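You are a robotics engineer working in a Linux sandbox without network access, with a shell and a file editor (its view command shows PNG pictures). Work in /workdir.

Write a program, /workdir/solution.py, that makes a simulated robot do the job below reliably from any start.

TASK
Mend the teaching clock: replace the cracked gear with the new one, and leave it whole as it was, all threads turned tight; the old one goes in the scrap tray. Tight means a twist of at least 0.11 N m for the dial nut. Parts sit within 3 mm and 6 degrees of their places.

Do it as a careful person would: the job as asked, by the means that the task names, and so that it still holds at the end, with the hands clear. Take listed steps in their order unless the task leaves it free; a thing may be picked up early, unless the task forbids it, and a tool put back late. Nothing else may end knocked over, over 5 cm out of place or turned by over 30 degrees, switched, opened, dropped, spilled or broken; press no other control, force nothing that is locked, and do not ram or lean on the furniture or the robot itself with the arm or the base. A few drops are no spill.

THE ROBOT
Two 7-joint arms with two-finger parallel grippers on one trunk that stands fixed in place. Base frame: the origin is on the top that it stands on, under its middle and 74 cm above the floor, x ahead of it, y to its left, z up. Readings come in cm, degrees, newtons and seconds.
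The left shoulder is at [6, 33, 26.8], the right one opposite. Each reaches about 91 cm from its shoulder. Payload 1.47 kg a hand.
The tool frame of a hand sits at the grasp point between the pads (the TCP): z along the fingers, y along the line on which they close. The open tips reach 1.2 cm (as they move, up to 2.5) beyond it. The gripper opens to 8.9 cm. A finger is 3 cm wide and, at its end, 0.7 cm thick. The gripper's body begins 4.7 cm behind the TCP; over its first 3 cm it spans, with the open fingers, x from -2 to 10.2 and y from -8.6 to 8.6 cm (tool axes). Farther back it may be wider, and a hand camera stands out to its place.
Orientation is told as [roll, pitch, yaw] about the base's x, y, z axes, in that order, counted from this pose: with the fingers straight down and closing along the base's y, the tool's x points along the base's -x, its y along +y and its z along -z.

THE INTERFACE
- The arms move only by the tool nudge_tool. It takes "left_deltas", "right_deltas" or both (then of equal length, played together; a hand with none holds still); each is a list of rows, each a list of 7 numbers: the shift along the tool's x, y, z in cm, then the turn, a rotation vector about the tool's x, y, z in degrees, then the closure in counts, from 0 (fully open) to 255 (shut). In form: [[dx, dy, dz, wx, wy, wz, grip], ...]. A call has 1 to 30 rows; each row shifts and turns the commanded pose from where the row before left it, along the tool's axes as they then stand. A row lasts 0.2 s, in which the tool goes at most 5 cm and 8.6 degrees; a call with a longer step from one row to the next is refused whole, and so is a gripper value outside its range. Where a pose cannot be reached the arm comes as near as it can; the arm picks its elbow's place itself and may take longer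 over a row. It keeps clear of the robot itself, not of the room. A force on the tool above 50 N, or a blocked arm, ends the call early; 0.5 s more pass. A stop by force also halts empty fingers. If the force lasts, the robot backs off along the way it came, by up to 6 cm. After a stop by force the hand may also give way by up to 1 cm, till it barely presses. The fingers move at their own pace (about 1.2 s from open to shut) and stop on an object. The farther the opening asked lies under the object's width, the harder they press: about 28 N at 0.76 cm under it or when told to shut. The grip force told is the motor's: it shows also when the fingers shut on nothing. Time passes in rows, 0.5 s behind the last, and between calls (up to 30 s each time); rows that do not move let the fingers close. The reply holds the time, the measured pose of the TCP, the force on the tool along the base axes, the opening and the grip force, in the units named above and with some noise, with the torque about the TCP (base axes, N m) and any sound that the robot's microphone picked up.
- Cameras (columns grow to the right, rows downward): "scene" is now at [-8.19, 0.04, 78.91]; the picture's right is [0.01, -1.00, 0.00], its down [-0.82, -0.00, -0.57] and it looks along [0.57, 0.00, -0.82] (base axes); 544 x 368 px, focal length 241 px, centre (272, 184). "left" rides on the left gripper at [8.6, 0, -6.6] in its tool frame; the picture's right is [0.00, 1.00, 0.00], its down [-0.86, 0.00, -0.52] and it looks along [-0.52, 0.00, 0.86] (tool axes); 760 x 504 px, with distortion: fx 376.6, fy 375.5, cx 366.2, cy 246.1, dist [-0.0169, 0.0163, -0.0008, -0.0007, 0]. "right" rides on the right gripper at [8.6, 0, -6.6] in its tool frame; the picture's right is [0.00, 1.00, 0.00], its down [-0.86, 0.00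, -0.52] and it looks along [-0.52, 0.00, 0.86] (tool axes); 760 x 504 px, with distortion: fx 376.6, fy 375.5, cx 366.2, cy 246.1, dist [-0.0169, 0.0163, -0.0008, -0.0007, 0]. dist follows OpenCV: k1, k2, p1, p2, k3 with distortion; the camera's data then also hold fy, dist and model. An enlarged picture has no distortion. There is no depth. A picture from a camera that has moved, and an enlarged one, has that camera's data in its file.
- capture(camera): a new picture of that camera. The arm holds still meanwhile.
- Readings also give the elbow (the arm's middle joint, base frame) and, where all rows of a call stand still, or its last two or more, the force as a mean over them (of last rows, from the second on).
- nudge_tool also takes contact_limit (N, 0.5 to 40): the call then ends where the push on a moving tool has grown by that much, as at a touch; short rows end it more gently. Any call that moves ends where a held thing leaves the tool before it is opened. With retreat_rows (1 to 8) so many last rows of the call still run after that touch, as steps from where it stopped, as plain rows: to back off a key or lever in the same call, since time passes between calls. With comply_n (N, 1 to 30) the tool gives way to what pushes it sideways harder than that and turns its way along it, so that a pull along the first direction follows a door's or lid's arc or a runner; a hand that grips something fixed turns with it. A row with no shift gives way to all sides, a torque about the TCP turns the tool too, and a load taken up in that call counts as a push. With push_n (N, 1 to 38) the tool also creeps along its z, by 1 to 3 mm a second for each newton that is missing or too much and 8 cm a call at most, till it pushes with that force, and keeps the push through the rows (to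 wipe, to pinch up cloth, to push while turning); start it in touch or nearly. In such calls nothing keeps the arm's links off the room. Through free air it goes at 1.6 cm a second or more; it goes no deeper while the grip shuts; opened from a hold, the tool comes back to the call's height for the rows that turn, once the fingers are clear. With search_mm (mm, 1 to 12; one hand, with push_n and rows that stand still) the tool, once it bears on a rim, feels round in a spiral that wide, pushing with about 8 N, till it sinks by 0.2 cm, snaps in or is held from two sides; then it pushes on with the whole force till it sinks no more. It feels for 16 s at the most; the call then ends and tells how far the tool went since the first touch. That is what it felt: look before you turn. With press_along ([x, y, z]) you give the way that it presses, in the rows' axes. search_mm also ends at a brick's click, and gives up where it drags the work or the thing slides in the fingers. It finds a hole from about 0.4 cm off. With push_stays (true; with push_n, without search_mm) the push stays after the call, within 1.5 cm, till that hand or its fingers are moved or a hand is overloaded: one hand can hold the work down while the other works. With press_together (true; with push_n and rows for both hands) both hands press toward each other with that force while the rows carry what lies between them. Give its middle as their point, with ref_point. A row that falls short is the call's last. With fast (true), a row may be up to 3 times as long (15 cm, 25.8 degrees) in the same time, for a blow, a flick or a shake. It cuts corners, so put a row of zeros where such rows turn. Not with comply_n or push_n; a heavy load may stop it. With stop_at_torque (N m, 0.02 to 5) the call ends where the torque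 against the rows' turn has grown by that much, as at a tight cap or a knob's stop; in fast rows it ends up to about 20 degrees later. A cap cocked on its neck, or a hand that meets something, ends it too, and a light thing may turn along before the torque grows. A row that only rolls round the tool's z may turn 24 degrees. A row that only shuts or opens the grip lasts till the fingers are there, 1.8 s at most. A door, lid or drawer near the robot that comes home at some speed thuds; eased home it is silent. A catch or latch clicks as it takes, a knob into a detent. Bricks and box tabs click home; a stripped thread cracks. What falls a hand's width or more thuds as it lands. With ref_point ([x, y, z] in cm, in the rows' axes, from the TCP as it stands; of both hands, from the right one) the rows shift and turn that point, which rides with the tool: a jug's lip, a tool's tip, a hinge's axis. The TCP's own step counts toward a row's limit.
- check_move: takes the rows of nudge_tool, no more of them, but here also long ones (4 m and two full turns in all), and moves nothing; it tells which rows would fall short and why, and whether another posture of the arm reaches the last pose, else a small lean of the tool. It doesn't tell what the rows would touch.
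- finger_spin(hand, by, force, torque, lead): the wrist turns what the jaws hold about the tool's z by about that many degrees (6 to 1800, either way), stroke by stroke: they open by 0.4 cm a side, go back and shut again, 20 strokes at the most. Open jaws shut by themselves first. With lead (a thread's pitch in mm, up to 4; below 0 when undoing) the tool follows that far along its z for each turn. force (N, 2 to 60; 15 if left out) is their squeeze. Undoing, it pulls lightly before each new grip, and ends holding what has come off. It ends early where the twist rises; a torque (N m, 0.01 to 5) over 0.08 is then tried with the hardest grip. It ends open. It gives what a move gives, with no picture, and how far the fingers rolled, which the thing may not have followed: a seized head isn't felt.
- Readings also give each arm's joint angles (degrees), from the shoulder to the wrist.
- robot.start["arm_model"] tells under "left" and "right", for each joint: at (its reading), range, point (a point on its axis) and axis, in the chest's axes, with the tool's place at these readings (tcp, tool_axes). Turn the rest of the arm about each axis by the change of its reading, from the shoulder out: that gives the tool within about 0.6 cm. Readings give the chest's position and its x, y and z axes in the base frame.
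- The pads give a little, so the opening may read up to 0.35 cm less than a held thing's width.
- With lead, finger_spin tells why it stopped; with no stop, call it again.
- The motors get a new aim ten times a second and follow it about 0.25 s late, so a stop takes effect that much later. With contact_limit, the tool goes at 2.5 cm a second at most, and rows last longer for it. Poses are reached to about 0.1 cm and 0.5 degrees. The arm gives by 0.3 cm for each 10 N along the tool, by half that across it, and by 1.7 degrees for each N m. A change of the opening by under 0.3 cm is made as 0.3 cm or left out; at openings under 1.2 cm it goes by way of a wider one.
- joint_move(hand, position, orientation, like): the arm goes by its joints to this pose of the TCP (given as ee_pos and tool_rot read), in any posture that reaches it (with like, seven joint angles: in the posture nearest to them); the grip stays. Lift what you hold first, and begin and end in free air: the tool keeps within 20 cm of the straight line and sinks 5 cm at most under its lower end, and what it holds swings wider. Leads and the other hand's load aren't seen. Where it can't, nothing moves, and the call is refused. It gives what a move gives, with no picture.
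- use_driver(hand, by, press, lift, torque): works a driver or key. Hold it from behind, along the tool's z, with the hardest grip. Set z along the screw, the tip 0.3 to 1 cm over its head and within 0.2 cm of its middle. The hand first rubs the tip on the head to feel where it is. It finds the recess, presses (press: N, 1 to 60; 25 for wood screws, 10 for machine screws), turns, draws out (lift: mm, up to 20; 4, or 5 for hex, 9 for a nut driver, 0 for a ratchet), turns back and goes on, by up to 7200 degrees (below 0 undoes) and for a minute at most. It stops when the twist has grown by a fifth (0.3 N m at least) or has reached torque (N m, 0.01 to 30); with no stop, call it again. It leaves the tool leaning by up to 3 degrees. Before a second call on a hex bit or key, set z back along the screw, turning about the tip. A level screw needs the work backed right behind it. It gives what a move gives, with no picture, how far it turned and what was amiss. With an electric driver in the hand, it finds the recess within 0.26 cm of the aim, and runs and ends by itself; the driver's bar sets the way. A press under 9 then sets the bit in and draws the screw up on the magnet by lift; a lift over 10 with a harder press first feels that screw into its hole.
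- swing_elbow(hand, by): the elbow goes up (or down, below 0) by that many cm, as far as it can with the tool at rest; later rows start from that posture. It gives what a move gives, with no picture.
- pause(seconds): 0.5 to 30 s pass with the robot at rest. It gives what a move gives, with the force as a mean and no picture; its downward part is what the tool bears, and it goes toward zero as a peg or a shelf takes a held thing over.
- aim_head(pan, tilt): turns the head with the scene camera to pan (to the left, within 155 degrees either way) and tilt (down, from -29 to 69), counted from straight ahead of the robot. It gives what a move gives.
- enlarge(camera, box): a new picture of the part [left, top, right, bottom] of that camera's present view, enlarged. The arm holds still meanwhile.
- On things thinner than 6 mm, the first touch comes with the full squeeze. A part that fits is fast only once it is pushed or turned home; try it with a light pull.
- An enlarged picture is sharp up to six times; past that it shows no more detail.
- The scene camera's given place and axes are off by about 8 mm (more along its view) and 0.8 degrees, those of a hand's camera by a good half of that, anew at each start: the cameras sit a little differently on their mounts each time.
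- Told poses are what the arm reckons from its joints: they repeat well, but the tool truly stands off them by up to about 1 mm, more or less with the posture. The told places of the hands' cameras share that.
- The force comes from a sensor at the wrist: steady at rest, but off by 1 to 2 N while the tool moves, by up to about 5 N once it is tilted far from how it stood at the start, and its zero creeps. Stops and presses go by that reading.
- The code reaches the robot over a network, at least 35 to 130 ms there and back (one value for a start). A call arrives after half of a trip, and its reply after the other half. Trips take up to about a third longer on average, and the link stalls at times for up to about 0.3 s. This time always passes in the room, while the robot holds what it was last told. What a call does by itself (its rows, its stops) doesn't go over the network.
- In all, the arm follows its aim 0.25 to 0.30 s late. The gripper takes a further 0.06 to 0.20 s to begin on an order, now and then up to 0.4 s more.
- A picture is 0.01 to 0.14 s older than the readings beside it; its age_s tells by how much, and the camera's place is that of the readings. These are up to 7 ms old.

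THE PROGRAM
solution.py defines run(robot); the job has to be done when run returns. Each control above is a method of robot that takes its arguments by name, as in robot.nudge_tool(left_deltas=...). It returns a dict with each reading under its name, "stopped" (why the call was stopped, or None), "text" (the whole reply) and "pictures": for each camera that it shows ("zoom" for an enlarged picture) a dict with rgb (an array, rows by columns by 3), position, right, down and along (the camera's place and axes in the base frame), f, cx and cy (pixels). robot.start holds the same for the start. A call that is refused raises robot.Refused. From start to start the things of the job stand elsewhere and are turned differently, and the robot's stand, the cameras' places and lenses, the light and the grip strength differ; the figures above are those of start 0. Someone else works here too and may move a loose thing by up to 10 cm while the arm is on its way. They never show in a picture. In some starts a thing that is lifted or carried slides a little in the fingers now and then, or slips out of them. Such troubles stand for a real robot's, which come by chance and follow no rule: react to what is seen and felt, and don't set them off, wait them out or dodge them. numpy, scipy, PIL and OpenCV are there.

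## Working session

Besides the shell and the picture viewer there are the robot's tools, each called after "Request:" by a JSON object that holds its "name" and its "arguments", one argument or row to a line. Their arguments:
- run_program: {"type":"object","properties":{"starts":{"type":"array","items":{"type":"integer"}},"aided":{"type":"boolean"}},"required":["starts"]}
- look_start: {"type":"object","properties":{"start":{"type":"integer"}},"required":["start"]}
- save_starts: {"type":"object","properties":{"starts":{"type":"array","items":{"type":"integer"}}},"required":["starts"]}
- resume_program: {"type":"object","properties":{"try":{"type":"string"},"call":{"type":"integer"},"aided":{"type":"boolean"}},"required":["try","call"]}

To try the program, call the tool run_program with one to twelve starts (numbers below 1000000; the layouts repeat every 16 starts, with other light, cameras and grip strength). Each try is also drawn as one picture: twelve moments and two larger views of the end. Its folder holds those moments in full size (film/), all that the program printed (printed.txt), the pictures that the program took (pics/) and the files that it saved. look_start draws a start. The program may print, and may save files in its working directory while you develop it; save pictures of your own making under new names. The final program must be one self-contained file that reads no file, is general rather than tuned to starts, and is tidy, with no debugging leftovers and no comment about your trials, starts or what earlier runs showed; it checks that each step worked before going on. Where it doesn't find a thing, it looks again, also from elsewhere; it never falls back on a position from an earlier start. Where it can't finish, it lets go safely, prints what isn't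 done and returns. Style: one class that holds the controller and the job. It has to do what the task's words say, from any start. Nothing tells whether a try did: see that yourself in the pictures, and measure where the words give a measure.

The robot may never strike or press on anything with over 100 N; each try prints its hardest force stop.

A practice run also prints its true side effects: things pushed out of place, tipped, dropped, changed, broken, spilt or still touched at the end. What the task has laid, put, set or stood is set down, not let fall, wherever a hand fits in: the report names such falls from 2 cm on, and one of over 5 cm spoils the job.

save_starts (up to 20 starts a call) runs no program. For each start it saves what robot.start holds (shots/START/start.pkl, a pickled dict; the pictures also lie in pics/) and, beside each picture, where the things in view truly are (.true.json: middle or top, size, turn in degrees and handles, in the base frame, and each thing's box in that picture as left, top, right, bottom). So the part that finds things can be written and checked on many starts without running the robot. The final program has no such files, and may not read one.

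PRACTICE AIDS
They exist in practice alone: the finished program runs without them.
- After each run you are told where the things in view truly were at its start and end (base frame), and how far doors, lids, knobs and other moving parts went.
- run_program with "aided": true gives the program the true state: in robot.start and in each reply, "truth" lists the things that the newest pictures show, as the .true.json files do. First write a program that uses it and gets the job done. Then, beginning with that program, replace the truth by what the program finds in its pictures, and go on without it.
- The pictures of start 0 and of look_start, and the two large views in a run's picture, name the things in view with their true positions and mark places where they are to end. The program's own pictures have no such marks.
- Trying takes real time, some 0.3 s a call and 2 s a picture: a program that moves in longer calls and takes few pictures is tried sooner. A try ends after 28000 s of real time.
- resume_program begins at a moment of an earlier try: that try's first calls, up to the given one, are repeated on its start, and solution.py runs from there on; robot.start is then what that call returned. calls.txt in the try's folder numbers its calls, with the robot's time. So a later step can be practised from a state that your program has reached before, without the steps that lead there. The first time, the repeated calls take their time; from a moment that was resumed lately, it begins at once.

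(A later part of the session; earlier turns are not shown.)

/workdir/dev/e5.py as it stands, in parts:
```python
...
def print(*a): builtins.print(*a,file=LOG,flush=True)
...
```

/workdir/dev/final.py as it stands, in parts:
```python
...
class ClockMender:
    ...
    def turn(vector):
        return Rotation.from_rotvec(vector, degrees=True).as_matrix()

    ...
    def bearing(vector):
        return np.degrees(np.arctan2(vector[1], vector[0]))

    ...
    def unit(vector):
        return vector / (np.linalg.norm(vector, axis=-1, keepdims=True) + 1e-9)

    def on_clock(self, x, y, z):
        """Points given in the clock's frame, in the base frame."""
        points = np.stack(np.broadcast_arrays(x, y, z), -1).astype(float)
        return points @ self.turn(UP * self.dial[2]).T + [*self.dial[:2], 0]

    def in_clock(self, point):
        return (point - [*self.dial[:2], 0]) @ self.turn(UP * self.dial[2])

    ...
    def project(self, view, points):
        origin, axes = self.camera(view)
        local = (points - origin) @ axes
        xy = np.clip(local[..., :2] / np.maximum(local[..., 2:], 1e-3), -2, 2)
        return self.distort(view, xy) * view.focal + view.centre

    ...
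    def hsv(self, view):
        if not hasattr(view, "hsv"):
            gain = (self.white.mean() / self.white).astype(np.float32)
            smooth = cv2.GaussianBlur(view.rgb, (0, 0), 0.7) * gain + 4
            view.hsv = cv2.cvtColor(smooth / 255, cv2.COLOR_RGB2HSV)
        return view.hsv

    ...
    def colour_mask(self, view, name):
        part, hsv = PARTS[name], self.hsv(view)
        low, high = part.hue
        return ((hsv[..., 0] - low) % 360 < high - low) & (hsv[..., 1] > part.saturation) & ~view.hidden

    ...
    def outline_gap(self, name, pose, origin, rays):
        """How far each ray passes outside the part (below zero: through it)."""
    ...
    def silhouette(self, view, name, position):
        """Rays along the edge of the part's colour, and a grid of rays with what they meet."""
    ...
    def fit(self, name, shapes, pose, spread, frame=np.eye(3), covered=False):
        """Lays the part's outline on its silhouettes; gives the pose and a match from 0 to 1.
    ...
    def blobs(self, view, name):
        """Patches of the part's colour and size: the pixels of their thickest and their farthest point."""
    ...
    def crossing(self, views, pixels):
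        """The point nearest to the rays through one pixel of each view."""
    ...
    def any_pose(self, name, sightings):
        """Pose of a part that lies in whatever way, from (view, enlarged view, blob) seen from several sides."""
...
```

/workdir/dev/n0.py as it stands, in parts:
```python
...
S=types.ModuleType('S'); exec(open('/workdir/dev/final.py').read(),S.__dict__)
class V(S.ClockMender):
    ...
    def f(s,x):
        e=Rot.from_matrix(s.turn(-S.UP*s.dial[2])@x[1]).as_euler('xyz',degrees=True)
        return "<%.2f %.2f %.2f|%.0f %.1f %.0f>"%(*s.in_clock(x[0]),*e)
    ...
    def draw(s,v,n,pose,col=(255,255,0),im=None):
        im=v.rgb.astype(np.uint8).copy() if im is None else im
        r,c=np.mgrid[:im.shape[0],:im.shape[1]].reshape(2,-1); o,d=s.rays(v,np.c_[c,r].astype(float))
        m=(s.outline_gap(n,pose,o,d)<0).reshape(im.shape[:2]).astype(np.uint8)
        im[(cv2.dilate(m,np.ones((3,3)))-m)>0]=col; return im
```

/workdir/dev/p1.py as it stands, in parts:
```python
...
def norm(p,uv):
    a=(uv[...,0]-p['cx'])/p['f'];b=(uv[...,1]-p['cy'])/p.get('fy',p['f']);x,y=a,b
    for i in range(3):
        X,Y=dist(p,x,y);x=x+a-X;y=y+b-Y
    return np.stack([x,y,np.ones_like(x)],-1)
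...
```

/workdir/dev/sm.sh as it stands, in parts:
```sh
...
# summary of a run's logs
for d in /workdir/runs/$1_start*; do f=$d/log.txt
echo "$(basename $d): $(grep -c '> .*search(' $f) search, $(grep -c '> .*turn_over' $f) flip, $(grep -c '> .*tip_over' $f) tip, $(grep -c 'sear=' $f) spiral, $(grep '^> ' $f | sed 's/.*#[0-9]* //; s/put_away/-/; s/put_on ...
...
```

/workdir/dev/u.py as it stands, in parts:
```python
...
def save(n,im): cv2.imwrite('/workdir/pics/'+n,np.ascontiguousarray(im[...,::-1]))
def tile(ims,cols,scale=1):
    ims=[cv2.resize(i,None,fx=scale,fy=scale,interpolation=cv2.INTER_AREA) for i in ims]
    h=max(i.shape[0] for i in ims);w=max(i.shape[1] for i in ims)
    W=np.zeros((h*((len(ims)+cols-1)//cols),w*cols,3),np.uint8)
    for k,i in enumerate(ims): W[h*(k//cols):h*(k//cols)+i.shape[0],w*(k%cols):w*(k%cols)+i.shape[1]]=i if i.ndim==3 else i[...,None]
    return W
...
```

View /workdir/pics/a.png

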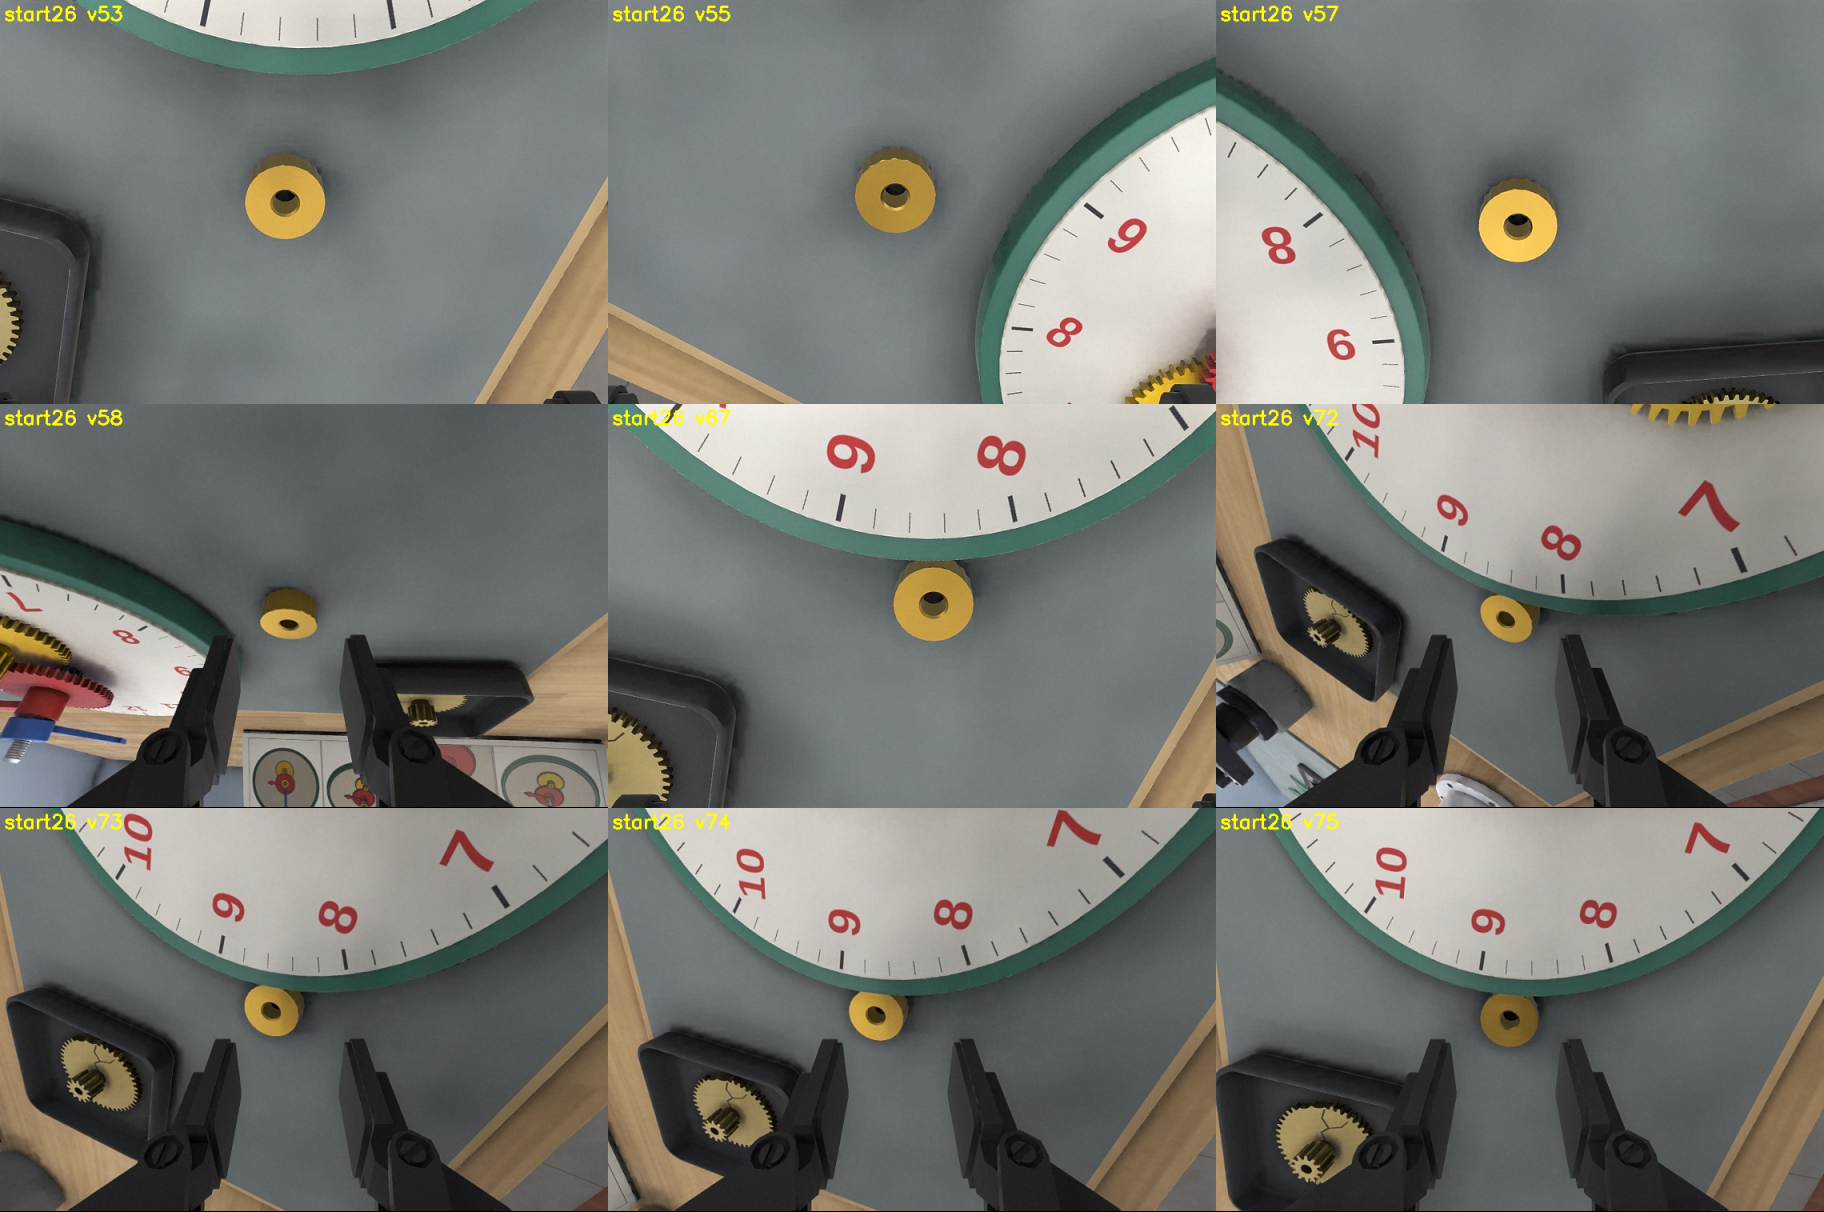

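```bash
cd /workdir; cat src/c_find.py; sed -n 195,348p src/b_vision.py
```

```text
    def blobs(self, view, name):
        """Patches of the part's colour and size: the pixels of their thickest and their farthest point."""
        part, mask = PARTS[name], self.colour_mask(view, name).astype(np.uint8)
        mask = cv2.morphologyEx(mask, cv2.MORPH_OPEN, np.ones((3, 3)))
        count, labels, stats, _ = cv2.connectedComponentsWithStats(mask)
        found = []
        for label in np.nonzero(stats[:, cv2.CC_STAT_AREA] > 40)[0]:
            if label == 0:
                continue
            patch = (labels == label).astype(np.uint8)
            shade = np.median(self.hsv(view)[patch > 0, 1])
            outline = max(cv2.findContours(patch, cv2.RETR_EXTERNAL, cv2.CHAIN_APPROX_NONE)[0], key=len)
            depth = cv2.distanceTransform(cv2.fillPoly(patch, [outline], 1), cv2.DIST_L2, 5)
            middle = np.argwhere(depth > 0.92 * depth.max()).mean(0)[::-1]
            spot = self.on_plane(view, middle, FACE_Z - 1)
            size = depth.max() * np.linalg.norm(spot - view.origin) / view.focal[0] / part.discs[0][0]
            x, y, _ = self.in_clock(spot)
            if 0.4 < size < 1.7 and part.shade[0] < shade < part.shade[1] and abs(x) < 48 and -28 < y < 21:
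                far = outline[np.linalg.norm(outline[:, 0] - middle, axis=1).argmax(), 0]
                found.append(SimpleNamespace(middle=middle, far=far.astype(float), spot=spot, misfit=abs(np.log(size))))
        return sorted(found, key=lambda blob: blob.misfit)

    def look_for(self, name, view, pose, spread, covered=False):
        """Fits a part that ought to lie near the given pose."""
        shapes = [self.silhouette(view, name, pose[0])]
        best = pose, 0.0
        for turn in (0, -7, 7, -16, 16) if PARTS[name].pointer else (0,):
            result = self.fit(name, shapes, (pose[0], self.turn(UP * turn) @ pose[1]), spread, covered=covered)
            best = max(best, result, key=lambda found: found[1])
            if best[1] > 0.87:
                break
        return best

    def crossing(self, views, pixels):
        """The point nearest to the rays through one pixel of each view."""
        left, right = np.zeros((3, 3)), np.zeros(3)
        for view, pixel in zip(views, pixels):
            origin, ray = self.rays(view, pixel)
            across = np.eye(3) - np.outer(ray, ray) / (ray @ ray)
            left, right = left + across, right + across @ origin
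        return np.linalg.lstsq(left, right, rcond=None)[0]

    def any_pose(self, name, sightings):
        """Pose of a part that lies in whatever way, from (view, enlarged view, blob) seen from several sides."""
        part, (views, close_views, blobs) = PARTS[name], zip(*sightings)
        middle = self.crossing(views, [blob.middle for blob in blobs])
        shapes = [self.silhouette(view, name, middle) for view in close_views]
        if part.pointer:
            tips = [self.crossing(views, [blob.far for blob in blobs])]
            tips += [self.on_plane(view, blob.far, middle[2]) for view, blob in zip(views, blobs)]
            lines = []
            for line in self.unit(tips - middle):
                if all(line @ other < 0.97 for other in lines):
                    lines.append(line)
        else:
            lines = [self.turn(UP * angle)[:, 0] for angle in (0, 60, 120)]
        results = []
        for number, line in enumerate(lines):
            level = self.turn(UP * self.bearing(line)) @ self.turn([0, -np.degrees(np.arcsin(line[2])), 0])
            for roll in (0, 180, 35, -35, 145, -145, 90, -90):
                if number == 0 or part.pointer or roll % 180:
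                    axes = level @ self.turn([roll, 0, 0])
                    start = middle - axes[:, 2] * part.discs[0][2] / 2, axes
                    results.append(self.fit(name, shapes, start, [1, 1, 1, 25, 25, 25], covered=True))

        def merit(result):
            (position, axes), match = result
            gaps = np.concatenate([abs(self.outline_gap(name, result[0], shape.origin, shape.edge)) for shape in shapes])
            lowest = (position + np.concatenate(self.solids(name)) @ axes.T)[:, 2].min()
            return match + np.exp(-gaps / 0.06).mean() - 0.3 * max(self.floor(position) - 0.2 - lowest, 0)

        (position, axes), match = max(results, key=merit)
        if name == NUT and axes[2, 2] < 0:
            position, axes = position + axes[:, 2] * part.discs[0][2], axes @ self.turn([180, 0, 0])
        return (position, axes), match

    def floor(self, point):
        """Height of the table, the board or the dial under a point."""
        local = abs(self.in_clock(point)[:2])
        return FACE_Z if np.hypot(*local) < DIAL_RADIUS - 3.5 else BOARD_Z * (local < BOARD_HALF - 3).all()

    @staticmethod
    def board_grid(step, half):
        return np.meshgrid(*[np.arange(-reach, reach + step / 2, step) for reach in half])

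    def find_tray(self, views):
        """Middle of the black tray, or None."""
        x, y = self.board_grid(0.25, BOARD_HALF + 12)
        points, votes, count = self.on_clock(x, y, 1.9), np.zeros(x.shape), np.zeros(x.shape)
        for view in views:
            colours, shown = self.sample(view, points)
            votes += np.where((colours / self.white).max(-1) < 0.33, 1, -1) * shown
            count += shown
        dark = votes / np.maximum(count, 1)
        size = abs(np.mgrid[-30:31, -30:31]).max(0) * 0.25
        inside, around = (size < TRAY_HALF) & (size > 3.3), size > TRAY_HALF + 0.3
        score = cv2.filter2D(dark, -1, inside / inside.sum() - around / around.sum(), borderType=cv2.BORDER_CONSTANT)
        score[(abs(x) > BOARD_HALF[0] + 6) | (abs(y) > BOARD_HALF[1] + 5)] = 0
        best = np.unravel_index(score.argmax(), score.shape)
        return self.on_clock(x[best], y[best], TRAY_Z) if score[best] > 0.7 else None

    def map_board(self, views):
        """Notes how much bare board there is around each of its points."""
        x, y = self.board_grid(0.2, BOARD_HALF)
        points, votes = self.on_clock(x, y, BOARD_Z), np.zeros(x.shape)
        for view in views:
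            colours, shown = self.sample(view, points)
            colours = colours / self.white
            tint = (colours[..., 0] - colours[..., 2]) / (colours.max(-1) + 0.02)
            bare = (tint > -0.35) & (tint < 0.06) & (colours.max(-1) > 0.3) & (colours.max(-1) < 0.8)
            votes += np.where(bare, 1, -0.9) * shown
        bare = np.pad((votes > 0) & (np.hypot(x, y) > DIAL_RADIUS), 1).astype(np.uint8)
        self.bare = points, 0.2 * cv2.distanceTransform(bare, cv2.DIST_L2, 5)[1:-1, 1:-1]

            marks = self.rim_pixels(view, state, state[3], span), np.zeros((0, 2)), np.zeros(0)
            if len(marks[0]) < 15:
                return None
            if span < 0.5:
                if not known_turn:
                    state[2] = self.wrap(state[2] + self.numerals_turn(view, state, state[3]))
                marks = marks[0], *self.tick_pixels(view, state, state[3])
            start = state
            result = least_squares(lambda s: np.r_[self.dial_errors(view, marks, s, s[3]), 0.01 * (s - start)],
                                   start, loss="soft_l1", f_scale=0.03)
            state = result.x
        return (state[:3], state[3], marks) if np.median(abs(result.fun)) < 0.1 else None

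    def calibrate(self, views):
        """Fits the hand camera's mount and the dial's pose to views from several sides."""
        seen = []
        for view in views:
            rough = self.spot_dial(view)
            found = self.measure_dial(view, rough, known_turn=False) if rough is not None else None
            if found:
                seen.append((view, *found))
        agreeing = max(([other for other in seen if abs(self.wrap(other[1][2] - one[1][2])) < 4] for one in seen),
                       key=len, default=[])
        if len(agreeing) < 3:
            return False
        # Unknowns: the mount, the dial, and a small shift for each view, since the arm's readings are a little off.
        spread = np.r_[0.5, 0.5, 0.7, 0.5, 0.5, 0.5, 99, 99, 99, np.full(3 * len(agreeing), 0.04)]
        start = np.r_[np.zeros(6), agreeing[0][1], np.zeros(3 * len(agreeing))]

        def errors(s):
            gaps = [self.dial_errors(view, marks, s[6:9] + [*shift[:2], 0], FACE_Z + shift[2], s[:6])
                    for (view, _, _, marks), shift in zip(agreeing, s[9:].reshape(-1, 3))]
            return np.r_[0.5 * np.arcsinh(np.concatenate(gaps) / 0.025), (s - start) / spread]

        result = least_squares(errors, start)
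        if np.median(abs(result.fun)) > 0.6:
            return False
        self.mount, self.dial = result.x[:6], result.x[6:9]
        colours, shown = self.sample(agreeing[0][0], self.ring(self.dial, np.array([[9.6]]), np.arange(360), FACE_Z))
        self.white = np.median(colours[shown], 0)
        for view in views:
            view.hidden = self.finger_mask(view)
        return True

    # ------------------------------------------------------------------ seeing the parts

    def colour_mask(self, view, name):
        part, hsv = PARTS[name], self.hsv(view)
        low, high = part.hue
        return ((hsv[..., 0] - low) % 360 < high - low) & (hsv[..., 1] > part.saturation) & ~view.hidden

    @staticmethod
    @cache
    def solids(name):
        """The corners of the convex pieces that make up a part."""
        part, angles = PARTS[name], np.linspace(0, 2 * np.pi, 40, endpoint=False)
        prisms = [(1.002 * radius * np.c_[np.cos(angles), np.sin(angles)], *ends) for radius, *ends in part.discs]
        if part.pointer:
            half, neck, barb, tip, *ends = part.pointer
            prisms.append(([(0, -half), (0, half), (neck + 0.5, -half), (neck + 0.5, half)], *ends))
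            prisms.append(([(neck, -barb), (neck, barb), (tip, 0)], *ends))
        return [np.array([(x, y, z) for x, y in outline for z in ends]) for outline, *ends in prisms]

    def outline_gap(self, name, pose, origin, rays):
        """How far each ray passes outside the part (below zero: through it)."""
        ahead = self.unit(pose[0] - origin)
        right = self.unit(np.cross(ahead, np.eye(3)[abs(ahead).argmin()]))
        plane = np.c_[right, np.cross(ahead, right)]
        spots, gaps = rays @ plane / np.maximum(rays @ ahead, 1e-3)[:, None], []
        for corners in self.solids(name):
            corners = pose[0] + corners @ pose[1].T - origin
            depth = np.maximum(corners @ ahead, 1e-3)
            flat = corners @ plane / depth[:, None]
            hull = flat[cv2.convexHull(flat.astype(np.float32), returnPoints=False)[:, 0]]
            normals = self.unit((np.roll(hull, -1, 0) - hull)[:, ::-1] * [1e3, -1e3])
            gaps.append((spots @ normals.T - (hull * normals).sum(1)).max(1) * depth.mean())
        return np.min(gaps, 0)

    @staticmethod
    def sharpen(view, mask, edge):
        """Moves edge pixels to where the colour is halfway between inside and outside."""
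        soft = cv2.GaussianBlur(mask.astype(np.float32), (0, 0), 2)
        columns, rows = edge.astype(int).T
        normal = np.c_[cv2.Sobel(soft, -1, 1, 0)[rows, columns], cv2.Sobel(soft, -1, 0, 1)[rows, columns]]
        normal /= np.linalg.norm(normal, axis=1, keepdims=True) + 1e-9
        for _ in range(2):
            line = edge[:, None] + normal[:, None] * np.linspace(-2.5, 2.5, 11)[:, None]
            colours = cv2.remap(view.rgb, line.astype(np.float32), None, cv2.INTER_LINEAR, borderMode=cv2.BORDER_REPLICATE)
            change = colours[:, -1] - colours[:, 0]
            share = np.einsum("nkc,nc->nk", colours - colours[:, :1], change) / ((change ** 2).sum(1)[:, None] + 1e-6)
            edge = edge + normal * 5.5 * (0.5 - np.clip(share, 0, 1).mean(1, keepdims=True))
        return edge

    def silhouette(self, view, name, position):
        """Rays along the edge of the part's colour, and a grid of rays with what they meet."""
        radius = PARTS[name].discs[0][0]
        scale = view.focal[0] / np.linalg.norm(position - view.origin)
        mask = self.colour_mask(view, name).astype(np.uint8)
        if radius > 3:
            teeth = 2 * int(np.ceil(0.3 * scale)) + 1
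            mask = cv2.morphologyEx(mask, cv2.MORPH_CLOSE, cv2.getStructuringElement(cv2.MORPH_ELLIPSE, (teeth, teeth)))
        margin = 2 * int(np.ceil(0.06 * scale)) + 3
        unsure = cv2.dilate(view.hidden.astype(np.uint8), np.ones((margin, margin))) > 0
        rows, columns = np.nonzero((mask[:, 1:] != mask[:, :-1]) & ~unsure[:, 1:])
        edge = np.c_[columns + 0.5, rows]
        rows, columns = np.nonzero((mask[1:] != mask[:-1]) & ~unsure[1:])
        edge = np.r_[edge, np.c_[columns, rows + 0.5]][:30000]
        if radius < 3 and len(edge):
            edge = self.sharpen(view, mask, edge)
        step = max(1, int(0.12 * scale))
        rows, columns = np.mgrid[:mask.shape[0]:step, :mask.shape[1]:step].reshape(2, -1)
        pixels = np.c_[columns, rows]
        near = np.linalg.norm(pixels - self.project(view, position), axis=1) < 14 * scale
        keep = near & ~unsure[rows, columns]
        hsv = self.hsv(view)[rows[keep], columns[keep]]
        own = mask[rows[keep], columns[keep]] > 0
        origin, edge = self.rays(view, edge)
        return SimpleNamespace(origin=origin, edge=edge, grid=self.rays(view, pixels[keep])[1], own=own,
                               other=~own & (hsv[:, 1] > 0.4) & (hsv[:, 2] > 0.15), cell=(step / scale) ** 2)

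    def fit(self, name, shapes, pose, spread, frame=np.eye(3), covered=False):
        """Lays the part's outline on its silhouettes; gives the pose and a match from 0 to 1.

        spread: how far the pose may be off (three shifts, three turns, along the axes of frame).
        covered: other parts may lie over it.
        """
        def posed(s):
            return pose[0] + frame @ s[:3], self.turn(frame @ s[3:]) @ pose[1]

        spread, state = np.array(spread, float), np.zeros(6)
        for band, soft in ((0.9, 0.25), (0.45, 0.08), (0.2, 0.03)):
            edges = []
            for shape in shapes:
                near = shape.edge[abs(self.outline_gap(name, posed(state), shape.origin, shape.edge)) < band]
                edges.append((shape.origin, near[::len(near) // 250 + 1]))
            count = sum(len(rays) for _, rays in edges)
            if count < 25:
                return pose, 0.0

            def errors(s):
                at = posed(s * spread)
                gap = np.concatenate([self.outline_gap(name, at, *edge) for edge in edges]) / soft
                return np.r_[np.sign(gap) * np.sqrt(np.log1p(gap ** 2) * 60 * len(shapes) / count), s]

            state = least_squares(errors, state / spread, max_nfev=12, ftol=1e-3).x * spread
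        both = either = area = 0
        for shape in shapes:
            gap = self.outline_gap(name, posed(state), shape.origin, shape.grid)
            inside = (gap < 0) & ~(shape.other & covered)
            both += (inside & shape.own).sum()
            either += (inside | shape.own & (gap < 0.5)).sum()
            area += inside.sum() * shape.cell / len(shapes)
        return posed(state), both / either if area > 0.6 * PARTS[name].discs[0][0] ** 2 else 0.0
```

```bash
cd /workdir; sed -n 1,195p src/b_vision.py
```

```text
    # ------------------------------------------------------------------ geometry

    @staticmethod
    def turn(vector):
        return Rotation.from_rotvec(vector, degrees=True).as_matrix()

    @staticmethod
    def wrap(angle):
        return (angle + 180) % 360 - 180

    @staticmethod
    def bearing(vector):
        return np.degrees(np.arctan2(vector[1], vector[0]))

    @staticmethod
    def tilt(axis):
        return np.degrees(np.arccos(np.clip(axis[2], -1, 1)))

    @staticmethod
    def unit(vector):
        return vector / (np.linalg.norm(vector, axis=-1, keepdims=True) + 1e-9)

    def on_clock(self, x, y, z):
        """Points given in the clock's frame, in the base frame."""
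        points = np.stack(np.broadcast_arrays(x, y, z), -1).astype(float)
        return points @ self.turn(UP * self.dial[2]).T + [*self.dial[:2], 0]

    def in_clock(self, point):
        return (point - [*self.dial[:2], 0]) @ self.turn(UP * self.dial[2])

    def seat(self, name):
        part = PARTS[name]
        return self.on_clock(*part.seat), self.turn(UP * (self.dial[2] + part.turn))

    # ------------------------------------------------------------------ cameras

    def view_of(self, picture, on_hand):
        axes = Rotation.from_matrix(np.array([picture[k] for k in ("right", "down", "along")]).T).as_matrix()
        view = SimpleNamespace(
            rgb=picture["rgb"].astype(np.float32), origin=np.array(picture["position"]), axes=axes,
            focal=np.array([picture["f"], picture.get("fy", picture["f"])]),
            centre=np.array([picture["cx"], picture["cy"]]), dist=picture.get("dist"), on_hand=on_hand,
            tool=self.tool(), opening=self.reading("opening"))
        view.hidden = self.finger_mask(view) if on_hand else np.zeros(view.rgb.shape[:2], bool)
        return view

    def camera(self, view, mount=None):
        """Place and axes of the camera, with the error of its mount taken out."""
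        if not view.on_hand:
            return view.origin, view.axes
        mount = self.mount if mount is None else mount
        return view.origin + view.axes @ mount[:3], view.axes @ self.turn(mount[3:])

    @staticmethod
    def distort(view, xy):
        if view.dist is None:
            return xy
        k1, k2, p1, p2, k3 = view.dist
        x, y = xy[..., 0], xy[..., 1]
        r2 = x * x + y * y
        gain = 1 + r2 * (k1 + r2 * (k2 + r2 * k3))
        return np.stack([x * gain + 2 * p1 * x * y + p2 * (r2 + 2 * x * x),
                         y * gain + p1 * (r2 + 2 * y * y) + 2 * p2 * x * y], -1)

    def project(self, view, points):
        origin, axes = self.camera(view)
        local = (points - origin) @ axes
        xy = np.clip(local[..., :2] / np.maximum(local[..., 2:], 1e-3), -2, 2)
        return self.distort(view, xy) * view.focal + view.centre

    def rays(self, view, pixels, mount=None):
        origin, axes = self.camera(view, mount)
        xy = (pixels - view.centre) / view.focal
        xy = 2 * xy - self.distort(view, xy)
        return origin, np.concatenate([xy, np.ones_like(xy[..., :1])], -1) @ axes.T

    def on_plane(self, view, pixels, z, mount=None):
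        origin, rays = self.rays(view, pixels, mount)
        return origin + rays * (z - origin[2]) / np.minimum(rays[..., 2:], -1e-3)

    def sample(self, view, points):
        """Colours at a grid of points, and which of the points the view shows."""
        pixels = self.project(view, points).astype(np.float32)
        shown = cv2.remap((~view.hidden).astype(np.uint8), pixels, None, cv2.INTER_NEAREST)
        return cv2.remap(view.rgb, pixels, None, cv2.INTER_LINEAR), shown > 0

    @staticmethod
    def finger_tip(opening):
        return np.interp(opening, [3.3, 5.4, 8.9], [TIP, 2.28, 1.28])

    def finger_mask(self, view):
        position, axes = view.tool
        inner = view.opening / 2 - 0.05
        tip = self.finger_tip(view.opening)
        # Pad, its carrier and the linkage, each as cross sections (half width in x, y from, y to, z).
        pieces = [[(1.5, inner, inner + 0.85, tip), (1.55, inner, inner + 1.1, tip - 4.2)],
                  [(1.0, inner + 0.5, inner + 1.45, tip - 1.75), (1.3, inner + 0.5, inner + 1.9, tip - 4.2)],
                  [(1.4, inner + 0.3, inner + 2.3, tip - 4.1), (2.0, inner * 0.4, 6.5, -4.7)]]
        mask = np.zeros(view.rgb.shape[:2], np.uint8)
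        for side in (-1, 1):
            for piece in pieces:
                corners = np.array([(x, side * y, z) for half, *ys, z in piece for x in (-half, half) for y in ys])
                pixels = self.project(view, position + corners @ axes.T)
                cv2.fillConvexPoly(mask, cv2.convexHull(pixels.round().astype(np.int32)), 1)
        return mask > 0

    def hsv(self, view):
        if not hasattr(view, "hsv"):
            gain = (self.white.mean() / self.white).astype(np.float32)
            smooth = cv2.GaussianBlur(view.rgb, (0, 0), 0.7) * gain + 4
            view.hsv = cv2.cvtColor(smooth / 255, cv2.COLOR_RGB2HSV)
        return view.hsv

    # ------------------------------------------------------------------ seeing the dial

    @staticmethod
    def ring(dial, radius, angle, z):
        angle = np.radians(angle + dial[2])
        return np.stack(np.broadcast_arrays(dial[0] + radius * np.cos(angle), dial[1] + radius * np.sin(angle), z), -1)

    @staticmethod
    def greenness(colours):
        return (colours[..., 1] - colours[..., 0]) / (colours.sum(-1) + 30)

    def spot_dial(self, view):
        """Rough middle of the green ring, or None."""
        x, y = np.meshgrid(np.arange(0, 110, 0.4), np.arange(-80, 80, 0.4))
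        colours, shown = self.sample(view, np.stack([x, y, np.full_like(x, FACE_Z)], -1))
        green = np.clip(self.greenness(colours), -0.05, 0.12) * shown
        radius = np.hypot(*np.mgrid[-30:31, -30:31]) * 0.4
        rim, face = abs(radius - 11.3) < 0.5, abs(radius - 9.8) < 0.5
        score = cv2.filter2D(green, -1, rim / rim.sum() - face / face.sum(), borderType=cv2.BORDER_CONSTANT)
        best = np.unravel_index(score.argmax(), score.shape)
        return np.array([x[best], y[best], 0.0]) if score[best] > 0.025 else None

    def rim_pixels(self, view, dial, z, span):
        """Pixels at which the white face meets the green ring."""
        radii, angles = np.linspace(-span, span, 41) + FACE_RADIUS, np.arange(3, 360, 6.0)
        colours, shown = self.sample(view, self.ring(dial, radii, angles[:, None], z))
        points = []
        for angle, red, green, seen in zip(angles, colours[..., 0], self.greenness(colours), shown):
            drop = np.where(green[6:] - green[:-6] > 0.03, red[:-6] - red[6:], 0)
            first = max(drop.argmax() - 3, 0)
            edge = red[first:first + 13]
            if drop.max() > 15 and edge[0] > 1.6 * edge[-1] and seen[first:first + 13].all():
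                half = (edge[0] + edge[-1]) / 2
                i = np.argmax(edge < half)
                at = first + i - (half - edge[i]) / (edge[i - 1] - edge[i])
                points.append(self.ring(dial, radii[0] + at * span / 20, angle, z))
        return self.project(view, np.reshape(points, (-1, 3)))

    def tick_pixels(self, view, dial, z):
        """Pixels of the minute marks that are in plain sight, and their angles on the dial."""
        angles, across = np.arange(0, 360, 6.0), np.linspace(-2.4, 2.4, 33)
        strips = [self.sample(view, self.ring(dial, r, angles[:, None] + across, z)) for r in (10.0, 10.1, 10.2)]
        colours = np.mean([strip[0] for strip in strips], 0)
        light = colours.mean(-1)
        paper = np.linspace(light[:, :4].mean(1), light[:, -4:].mean(1), len(across)).T + 1
        ink = 1 - light / paper
        weight = np.clip(ink - 0.4 * ink.max(1, keepdims=True), 0, None)
        offset = weight @ across / (weight.sum(1) + 1e-9)
        plain = (strips[1][1].all(1) & (ink.max(1) > 0.08) & (ink.min(1) > -0.15) & (paper.min(1) > 50)
                 & (abs(paper[:, 0] / paper[:, -1] - 1) < 0.1)
                 & ((np.ptp(colours, axis=-1) / (colours.max(-1) + 1)).max(1) < 0.35))
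        return self.project(view, self.ring(dial, 10.1, angles + offset, z)[plain]), angles[plain]

    def numerals_turn(self, view, dial, z):
        """By how much the red numerals stand turned against the given dial."""
        drawing = np.zeros((600, 600), np.float32)
        for hour in range(1, 13):
            (width, height), _ = cv2.getTextSize(str(hour), cv2.FONT_HERSHEY_SIMPLEX, 1.4, 4)
            x, y = 300 + 212 * np.sin(hour * np.pi / 6), 300 - 212 * np.cos(hour * np.pi / 6)
            cv2.putText(drawing, str(hour), (int(x - width / 2) + 2, int(y + height / 2) - 1),
                        cv2.FONT_HERSHEY_SIMPLEX, 1.4, 1.0, 4)
        radii, angles = np.linspace(7.3, 9.6, 20)[:, None], np.arange(0, 360, 0.5)
        spots = (300 + self.ring((0, 0, 0), radii, angles, 0)[..., :2] * [25, -25]).astype(np.float32)
        wanted = cv2.remap(cv2.GaussianBlur(drawing, (0, 0), 2.5), spots, None, cv2.INTER_LINEAR)
        colours, shown = self.sample(view, self.ring(dial, radii, angles, z))
        red = -self.greenness(colours)
        red = np.clip(red - np.median(red[shown]), 0, 0.15) * shown
        wanted -= cv2.blur(wanted, (15, 9))
        match = np.fft.irfft(np.fft.rfft(red) * np.fft.rfft(wanted).conj()).sum(0)
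        return angles[match.argmax()]

    def dial_errors(self, view, marks, dial, z, mount=None):
        rim, ticks, angles = marks
        radial = np.linalg.norm(self.on_plane(view, rim, z - 0.03, mount)[:, :2] - dial[:2], axis=1) - FACE_RADIUS
        spots, angles = self.on_plane(view, ticks, z, mount)[:, :2] - dial[:2], np.radians(angles + dial[2])
        return np.r_[radial, spots[:, 1] * np.cos(angles) - spots[:, 0] * np.sin(angles)]

    def measure_dial(self, view, dial, known_turn=True):
        """The dial's (x, y, turn) and height as this view shows them, and the marks used; or None."""
        state = np.r_[dial, FACE_Z]
        for span in (1.6, 0.7, 0.45):
            marks = self.rim_pixels(view, state, state[3], span), np.zeros((0, 2)), np.zeros(0)
```

```bash
cd /workdir/dev; export OMP_NUM_THREADS=1; cat > n20.py <<'E'
from n0 import *
m=V('014_start26'); N=S.NUT
for ids in ((52,54,56),(66,68,70),(78,80,82)):
    sight=[]
    for i in ids:
        v=m.v(i); c=m.v(i+1)
        b=m.blobs(v,N); b=sorted(b,key=lambda b:np.linalg.norm(m.in_clock(b.spot)[:2]-[-14,-3]))[0]
        sight.append((v,c,b))
    middle=m.crossing([s[0] for s in sight],[s[2].middle for s in sight]); print('middle',m.in_clock(middle).round(2))
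    shapes=[m.silhouette(s[1],N,middle) for s in sight]
    for roll in (0,180,35,-35,90):
        axes=m.turn([roll,0,0]); start=middle-axes[:,2]*1.17/2,axes
        r=m.fit(N,shapes,start,[1,1,1,25,25,25],covered=True)
        gaps=np.concatenate([abs(m.outline_gap(N,r[0],s.origin,s.edge)) for s in shapes])
        print(roll,m.f(r[0]),'%.2f'%r[1],'%.2f'%np.exp(-gaps/0.06).mean())
    p=m.any_pose(N,sight); print(m.f(p[0]),p[1])
    ims=[]
    flat=(m.on_clock(*m.in_clock(middle)[:2],0.8),np.eye(3))
    flat=m.fit(N,shapes,flat,S.LYING); print('flat',m.f(flat[0]),flat[1])
    for s in sight:
        im=m.draw(s[1],N,p[0]); im=m.draw(s[1],N,flat[0],(255,0,0),im)
        mk=m.colour_mask(s[1],N); im2=im.copy(); im2[mk]=(im2[mk]*0.5+np.array([0,0,127])).astype(np.uint8)
        cx,cy=m.project(s[1],middle).astype(int)
        ims.append(cv2.resize(np.hstack([im[cy-90:cy+90,cx-90:cx+90],im2[cy-90:cy+90,cx-90:cx+90]]),None,fx=1.7,fy=1.7))
    if ids[0]==52: save('a.png',tile(ims,3,1))
E
python n20.py
```

```text
middle [-15.66  -3.85   1.72]
0 <-15.93 -3.90 1.30|9 36.7 16> 0.88 0.18
180 <-15.24 -3.85 2.36|175 34.5 -9> 0.87 0.17
35 <-15.59 -3.60 1.37|36 -4.0 -11> 0.87 0.19
-35 <-15.43 -4.22 1.81|-37 -2.2 27> 0.81 0.19
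90 <-15.58 -3.35 2.31|94 -9.7 -8> 0.70 0.12
<-15.58 -3.61 1.38|-29 -20.3 133> 0.8775086505190312
flat <-15.66 -3.81 0.93|3 0.4 2> 0.8132568514977693
middle [-12.9   -3.67   1.76]
0 <-13.19 -3.75 1.38|-6 33.1 -3> 0.87 0.14
180 <-12.50 -3.63 2.26|161 33.2 -25> 0.86 0.14
35 <-12.91 -3.42 1.30|28 -11.7 11> 0.87 0.14
-35 <-12.77 -3.89 1.25|-31 -18.4 -0> 0.85 0.15
90 <-12.99 -3.23 2.10|84 5.6 -1> 0.68 0.10
<-12.88 -3.42 1.33|30 -0.0 -12> 0.8761713520749665
flat <-12.92 -3.69 0.92|0 -1.0 3> 0.8118380062305296
middle [-12.98  -0.14   1.9 ]
0 <-12.72 -0.34 1.36|-35 -10.5 23> 0.84 0.14
180 <-13.12 0.24 2.24|146 -19.5 3> 0.84 0.15
35 <-12.89 0.12 1.40|33 -11.7 2> 0.86 0.16
-35 <-12.75 -0.38 1.36|-35 -14.9 16> 0.84 0.14
90 <-13.00 0.44 2.31|99 6.2 9> 0.70 0.07
<-12.88 0.10 1.38|34 -6.4 -5> 0.8570469798657718
flat <-12.88 -0.15 0.93|-0 -2.9 5> 0.7979987492182614
```

View /workdir/pics/a.png

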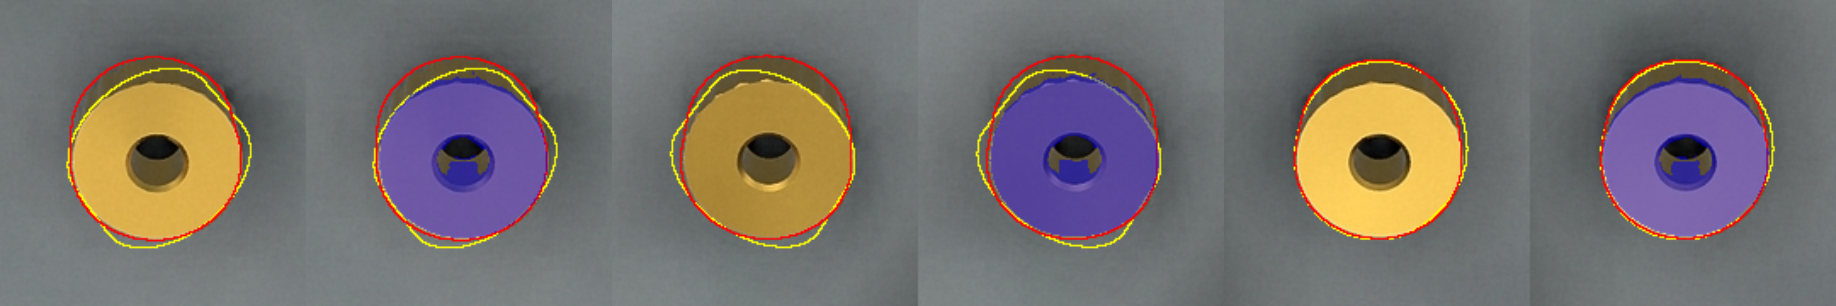

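```bash
cd /workdir/dev; export OMP_NUM_THREADS=1; cat > n21.py <<'E'
from n0 import *
import glob,os,re
N=S.NUT
# for each run: views that hover over the nut lying on board; measure wall colour
for run in sorted(os.listdir('/workdir/runs')):
    if not run.startswith('014'): continue
    m=V(run); txt=open(f'/workdir/runs/{run}/log.txt').read()
    for k,(i,x,y,z,sc) in enumerate(re.findall(r'look_for\(dial nut,v(\d+),<[^>]*0\.8\d\|[^>]*>,\(0.60[^)]*\)\) \(<(\S+) (\S+) (\S+)\|[^>]*>,(\S+)\)',txt)):
        if k>1: break
        v=m.v(int(i)); p=m.on_clock(float(x),float(y),0.8)
        d=m.unit((v.origin-p)*[1,1,0]); a=np.radians(m.bearing(d)+np.linspace(-50,50,21))
        pts=p+np.stack([1.37*np.cos(a)[None].repeat(5,0),1.37*np.sin(a)[None].repeat(5,0),np.linspace(.25,.9,5)[:,None].repeat(21,1)],-1)
        px=m.project(v,pts).round().astype(int); h=m.hsv(v)[px[...,1],px[...,0]].reshape(-1,3)
        tp=m.project(v,p+[0.9,0,1.17]).round().astype(int)
        print(run,i,sc,'wall h',np.percentile(h[:,0],[5,50,95]).round(),'s',np.percentile(h[:,1],[5,50,95]).round(2),'v',np.percentile(h[:,2],[5,50,95]).round(2),'top',m.hsv(v)[tp[1],tp[0]].round(2),'white',m.white.mean().round())
m=V('014_start26')
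for i,(c,r) in ((53,(370,380)),(53,(740,400)),(58,(700,380)),(53,(300,250))):
    v=m.v(i); print(m.hsv(v)[r,c].round(2))
E
python n21.py
```

```text
014_start16 9 0.92 wall h [44. 45. 47.] s [0.4  0.55 0.6 ] v [0.22 0.24 0.25] top [42.8   0.62  0.41] white 151.0
014_start16 40 0.95 wall h [44. 46. 47.] s [0.41 0.55 0.61] v [0.2  0.22 0.23] top [42.98  0.69  0.28] white 151.0
014_start17 9 0.92 wall h [44. 46. 47.] s [0.35 0.53 0.59] v [0.21 0.22 0.24] top [44.11  0.68  0.31] white 142.0
014_start20 9 0.92 wall h [44. 45. 46.] s [0.38 0.55 0.61] v [0.21 0.23 0.25] top [43.96  0.61  0.43] white 175.0
014_start20 40 0.95 wall h [44. 46. 46.] s [0.37 0.59 0.63] v [0.21 0.23 0.24] top [43.1   0.65  0.36] white 175.0
014_start21 9 0.91 wall h [43. 45. 47.] s [0.39 0.55 0.61] v [0.25 0.27 0.3 ] top [45.05  0.59  0.45] white 186.0
014_start21 40 0.96 wall h [44. 45. 46.] s [0.45 0.58 0.64] v [0.24 0.26 0.28] top [43.01  0.65  0.38] white 186.0
014_start22 9 0.93 wall h [43. 45. 48.] s [0.43 0.59 0.66] v [0.24 0.26 0.27] top [43.    0.65  0.44] white 158.0
014_start22 40 0.96 wall h [42. 45. 47.] s [0.46 0.6  0.68] v [0.22 0.24 0.25] top [44.28  0.68  0.36] white 158.0
014_start23 9 0.93 wall h [44. 45. 46.] s [0.39 0.55 0.61] v [0.25 0.26 0.28] top [43.67  0.61  0.48] white 168.0
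014_start23 49 0.96 wall h [43. 45. 47.] s [0.44 0.57 0.63] v [0.25 0.26 0.28] top [44.11  0.64  0.4 ] white 168.0
014_start24 9 0.91 wall h [44. 45. 46.] s [0.34 0.49 0.56] v [0.29 0.31 0.34] top [42.63  0.63  0.48] white 206.0
014_start26 9 0.91 wall h [42. 44. 46.] s [0.31 0.51 0.57] v [0.26 0.28 0.3 ] top [42.33  0.61  0.54] white 193.0
014_start26 50 0.95 wall h [43. 45. 46.] s [0.37 0.57 0.62] v [0.26 0.28 0.29] top [42.81  0.67  0.41] white 193.0
014_start28 9 0.92 wall h [43. 44. 45.] s [0.35 0.53 0.59] v [0.26 0.28 0.3 ] top [42.43  0.61  0.77] white 183.0
014_start29 9 0.93 wall h [43. 45. 47.] s [0.38 0.58 0.64] v [0.2  0.21 0.23] top [45.22  0.61  0.33] white 143.0
014_start29 42 0.96 wall h [44. 45. 46.] s [0.47 0.62 0.68] v [0.19 0.2  0.21] top [43.92  0.67  0.32] white 143.0
014_start30 9 0.93 wall h [43. 44. 45.] s [0.38 0.56 0.61] v [0.26 0.28 0.3 ] top [42.59  0.67  0.41] white 172.0
014_start30 45 0.97 wall h [43. 44. 45.] s [0.4  0.6  0.63] v [0.28 0.3  0.32] top [42.45  0.64  0.73] white 172.0
014_start31 9 0.91 wall h [43. 45. 47.] s [0.34 0.52 0.58] v [0.25 0.27 0.29] top [43.03  0.67  0.35] white 180.0
[204.2    0.09   0.56]
[34.28  0.36  0.71]
[34.8  0.3  0.7]
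[212.04   0.1    0.46]
```

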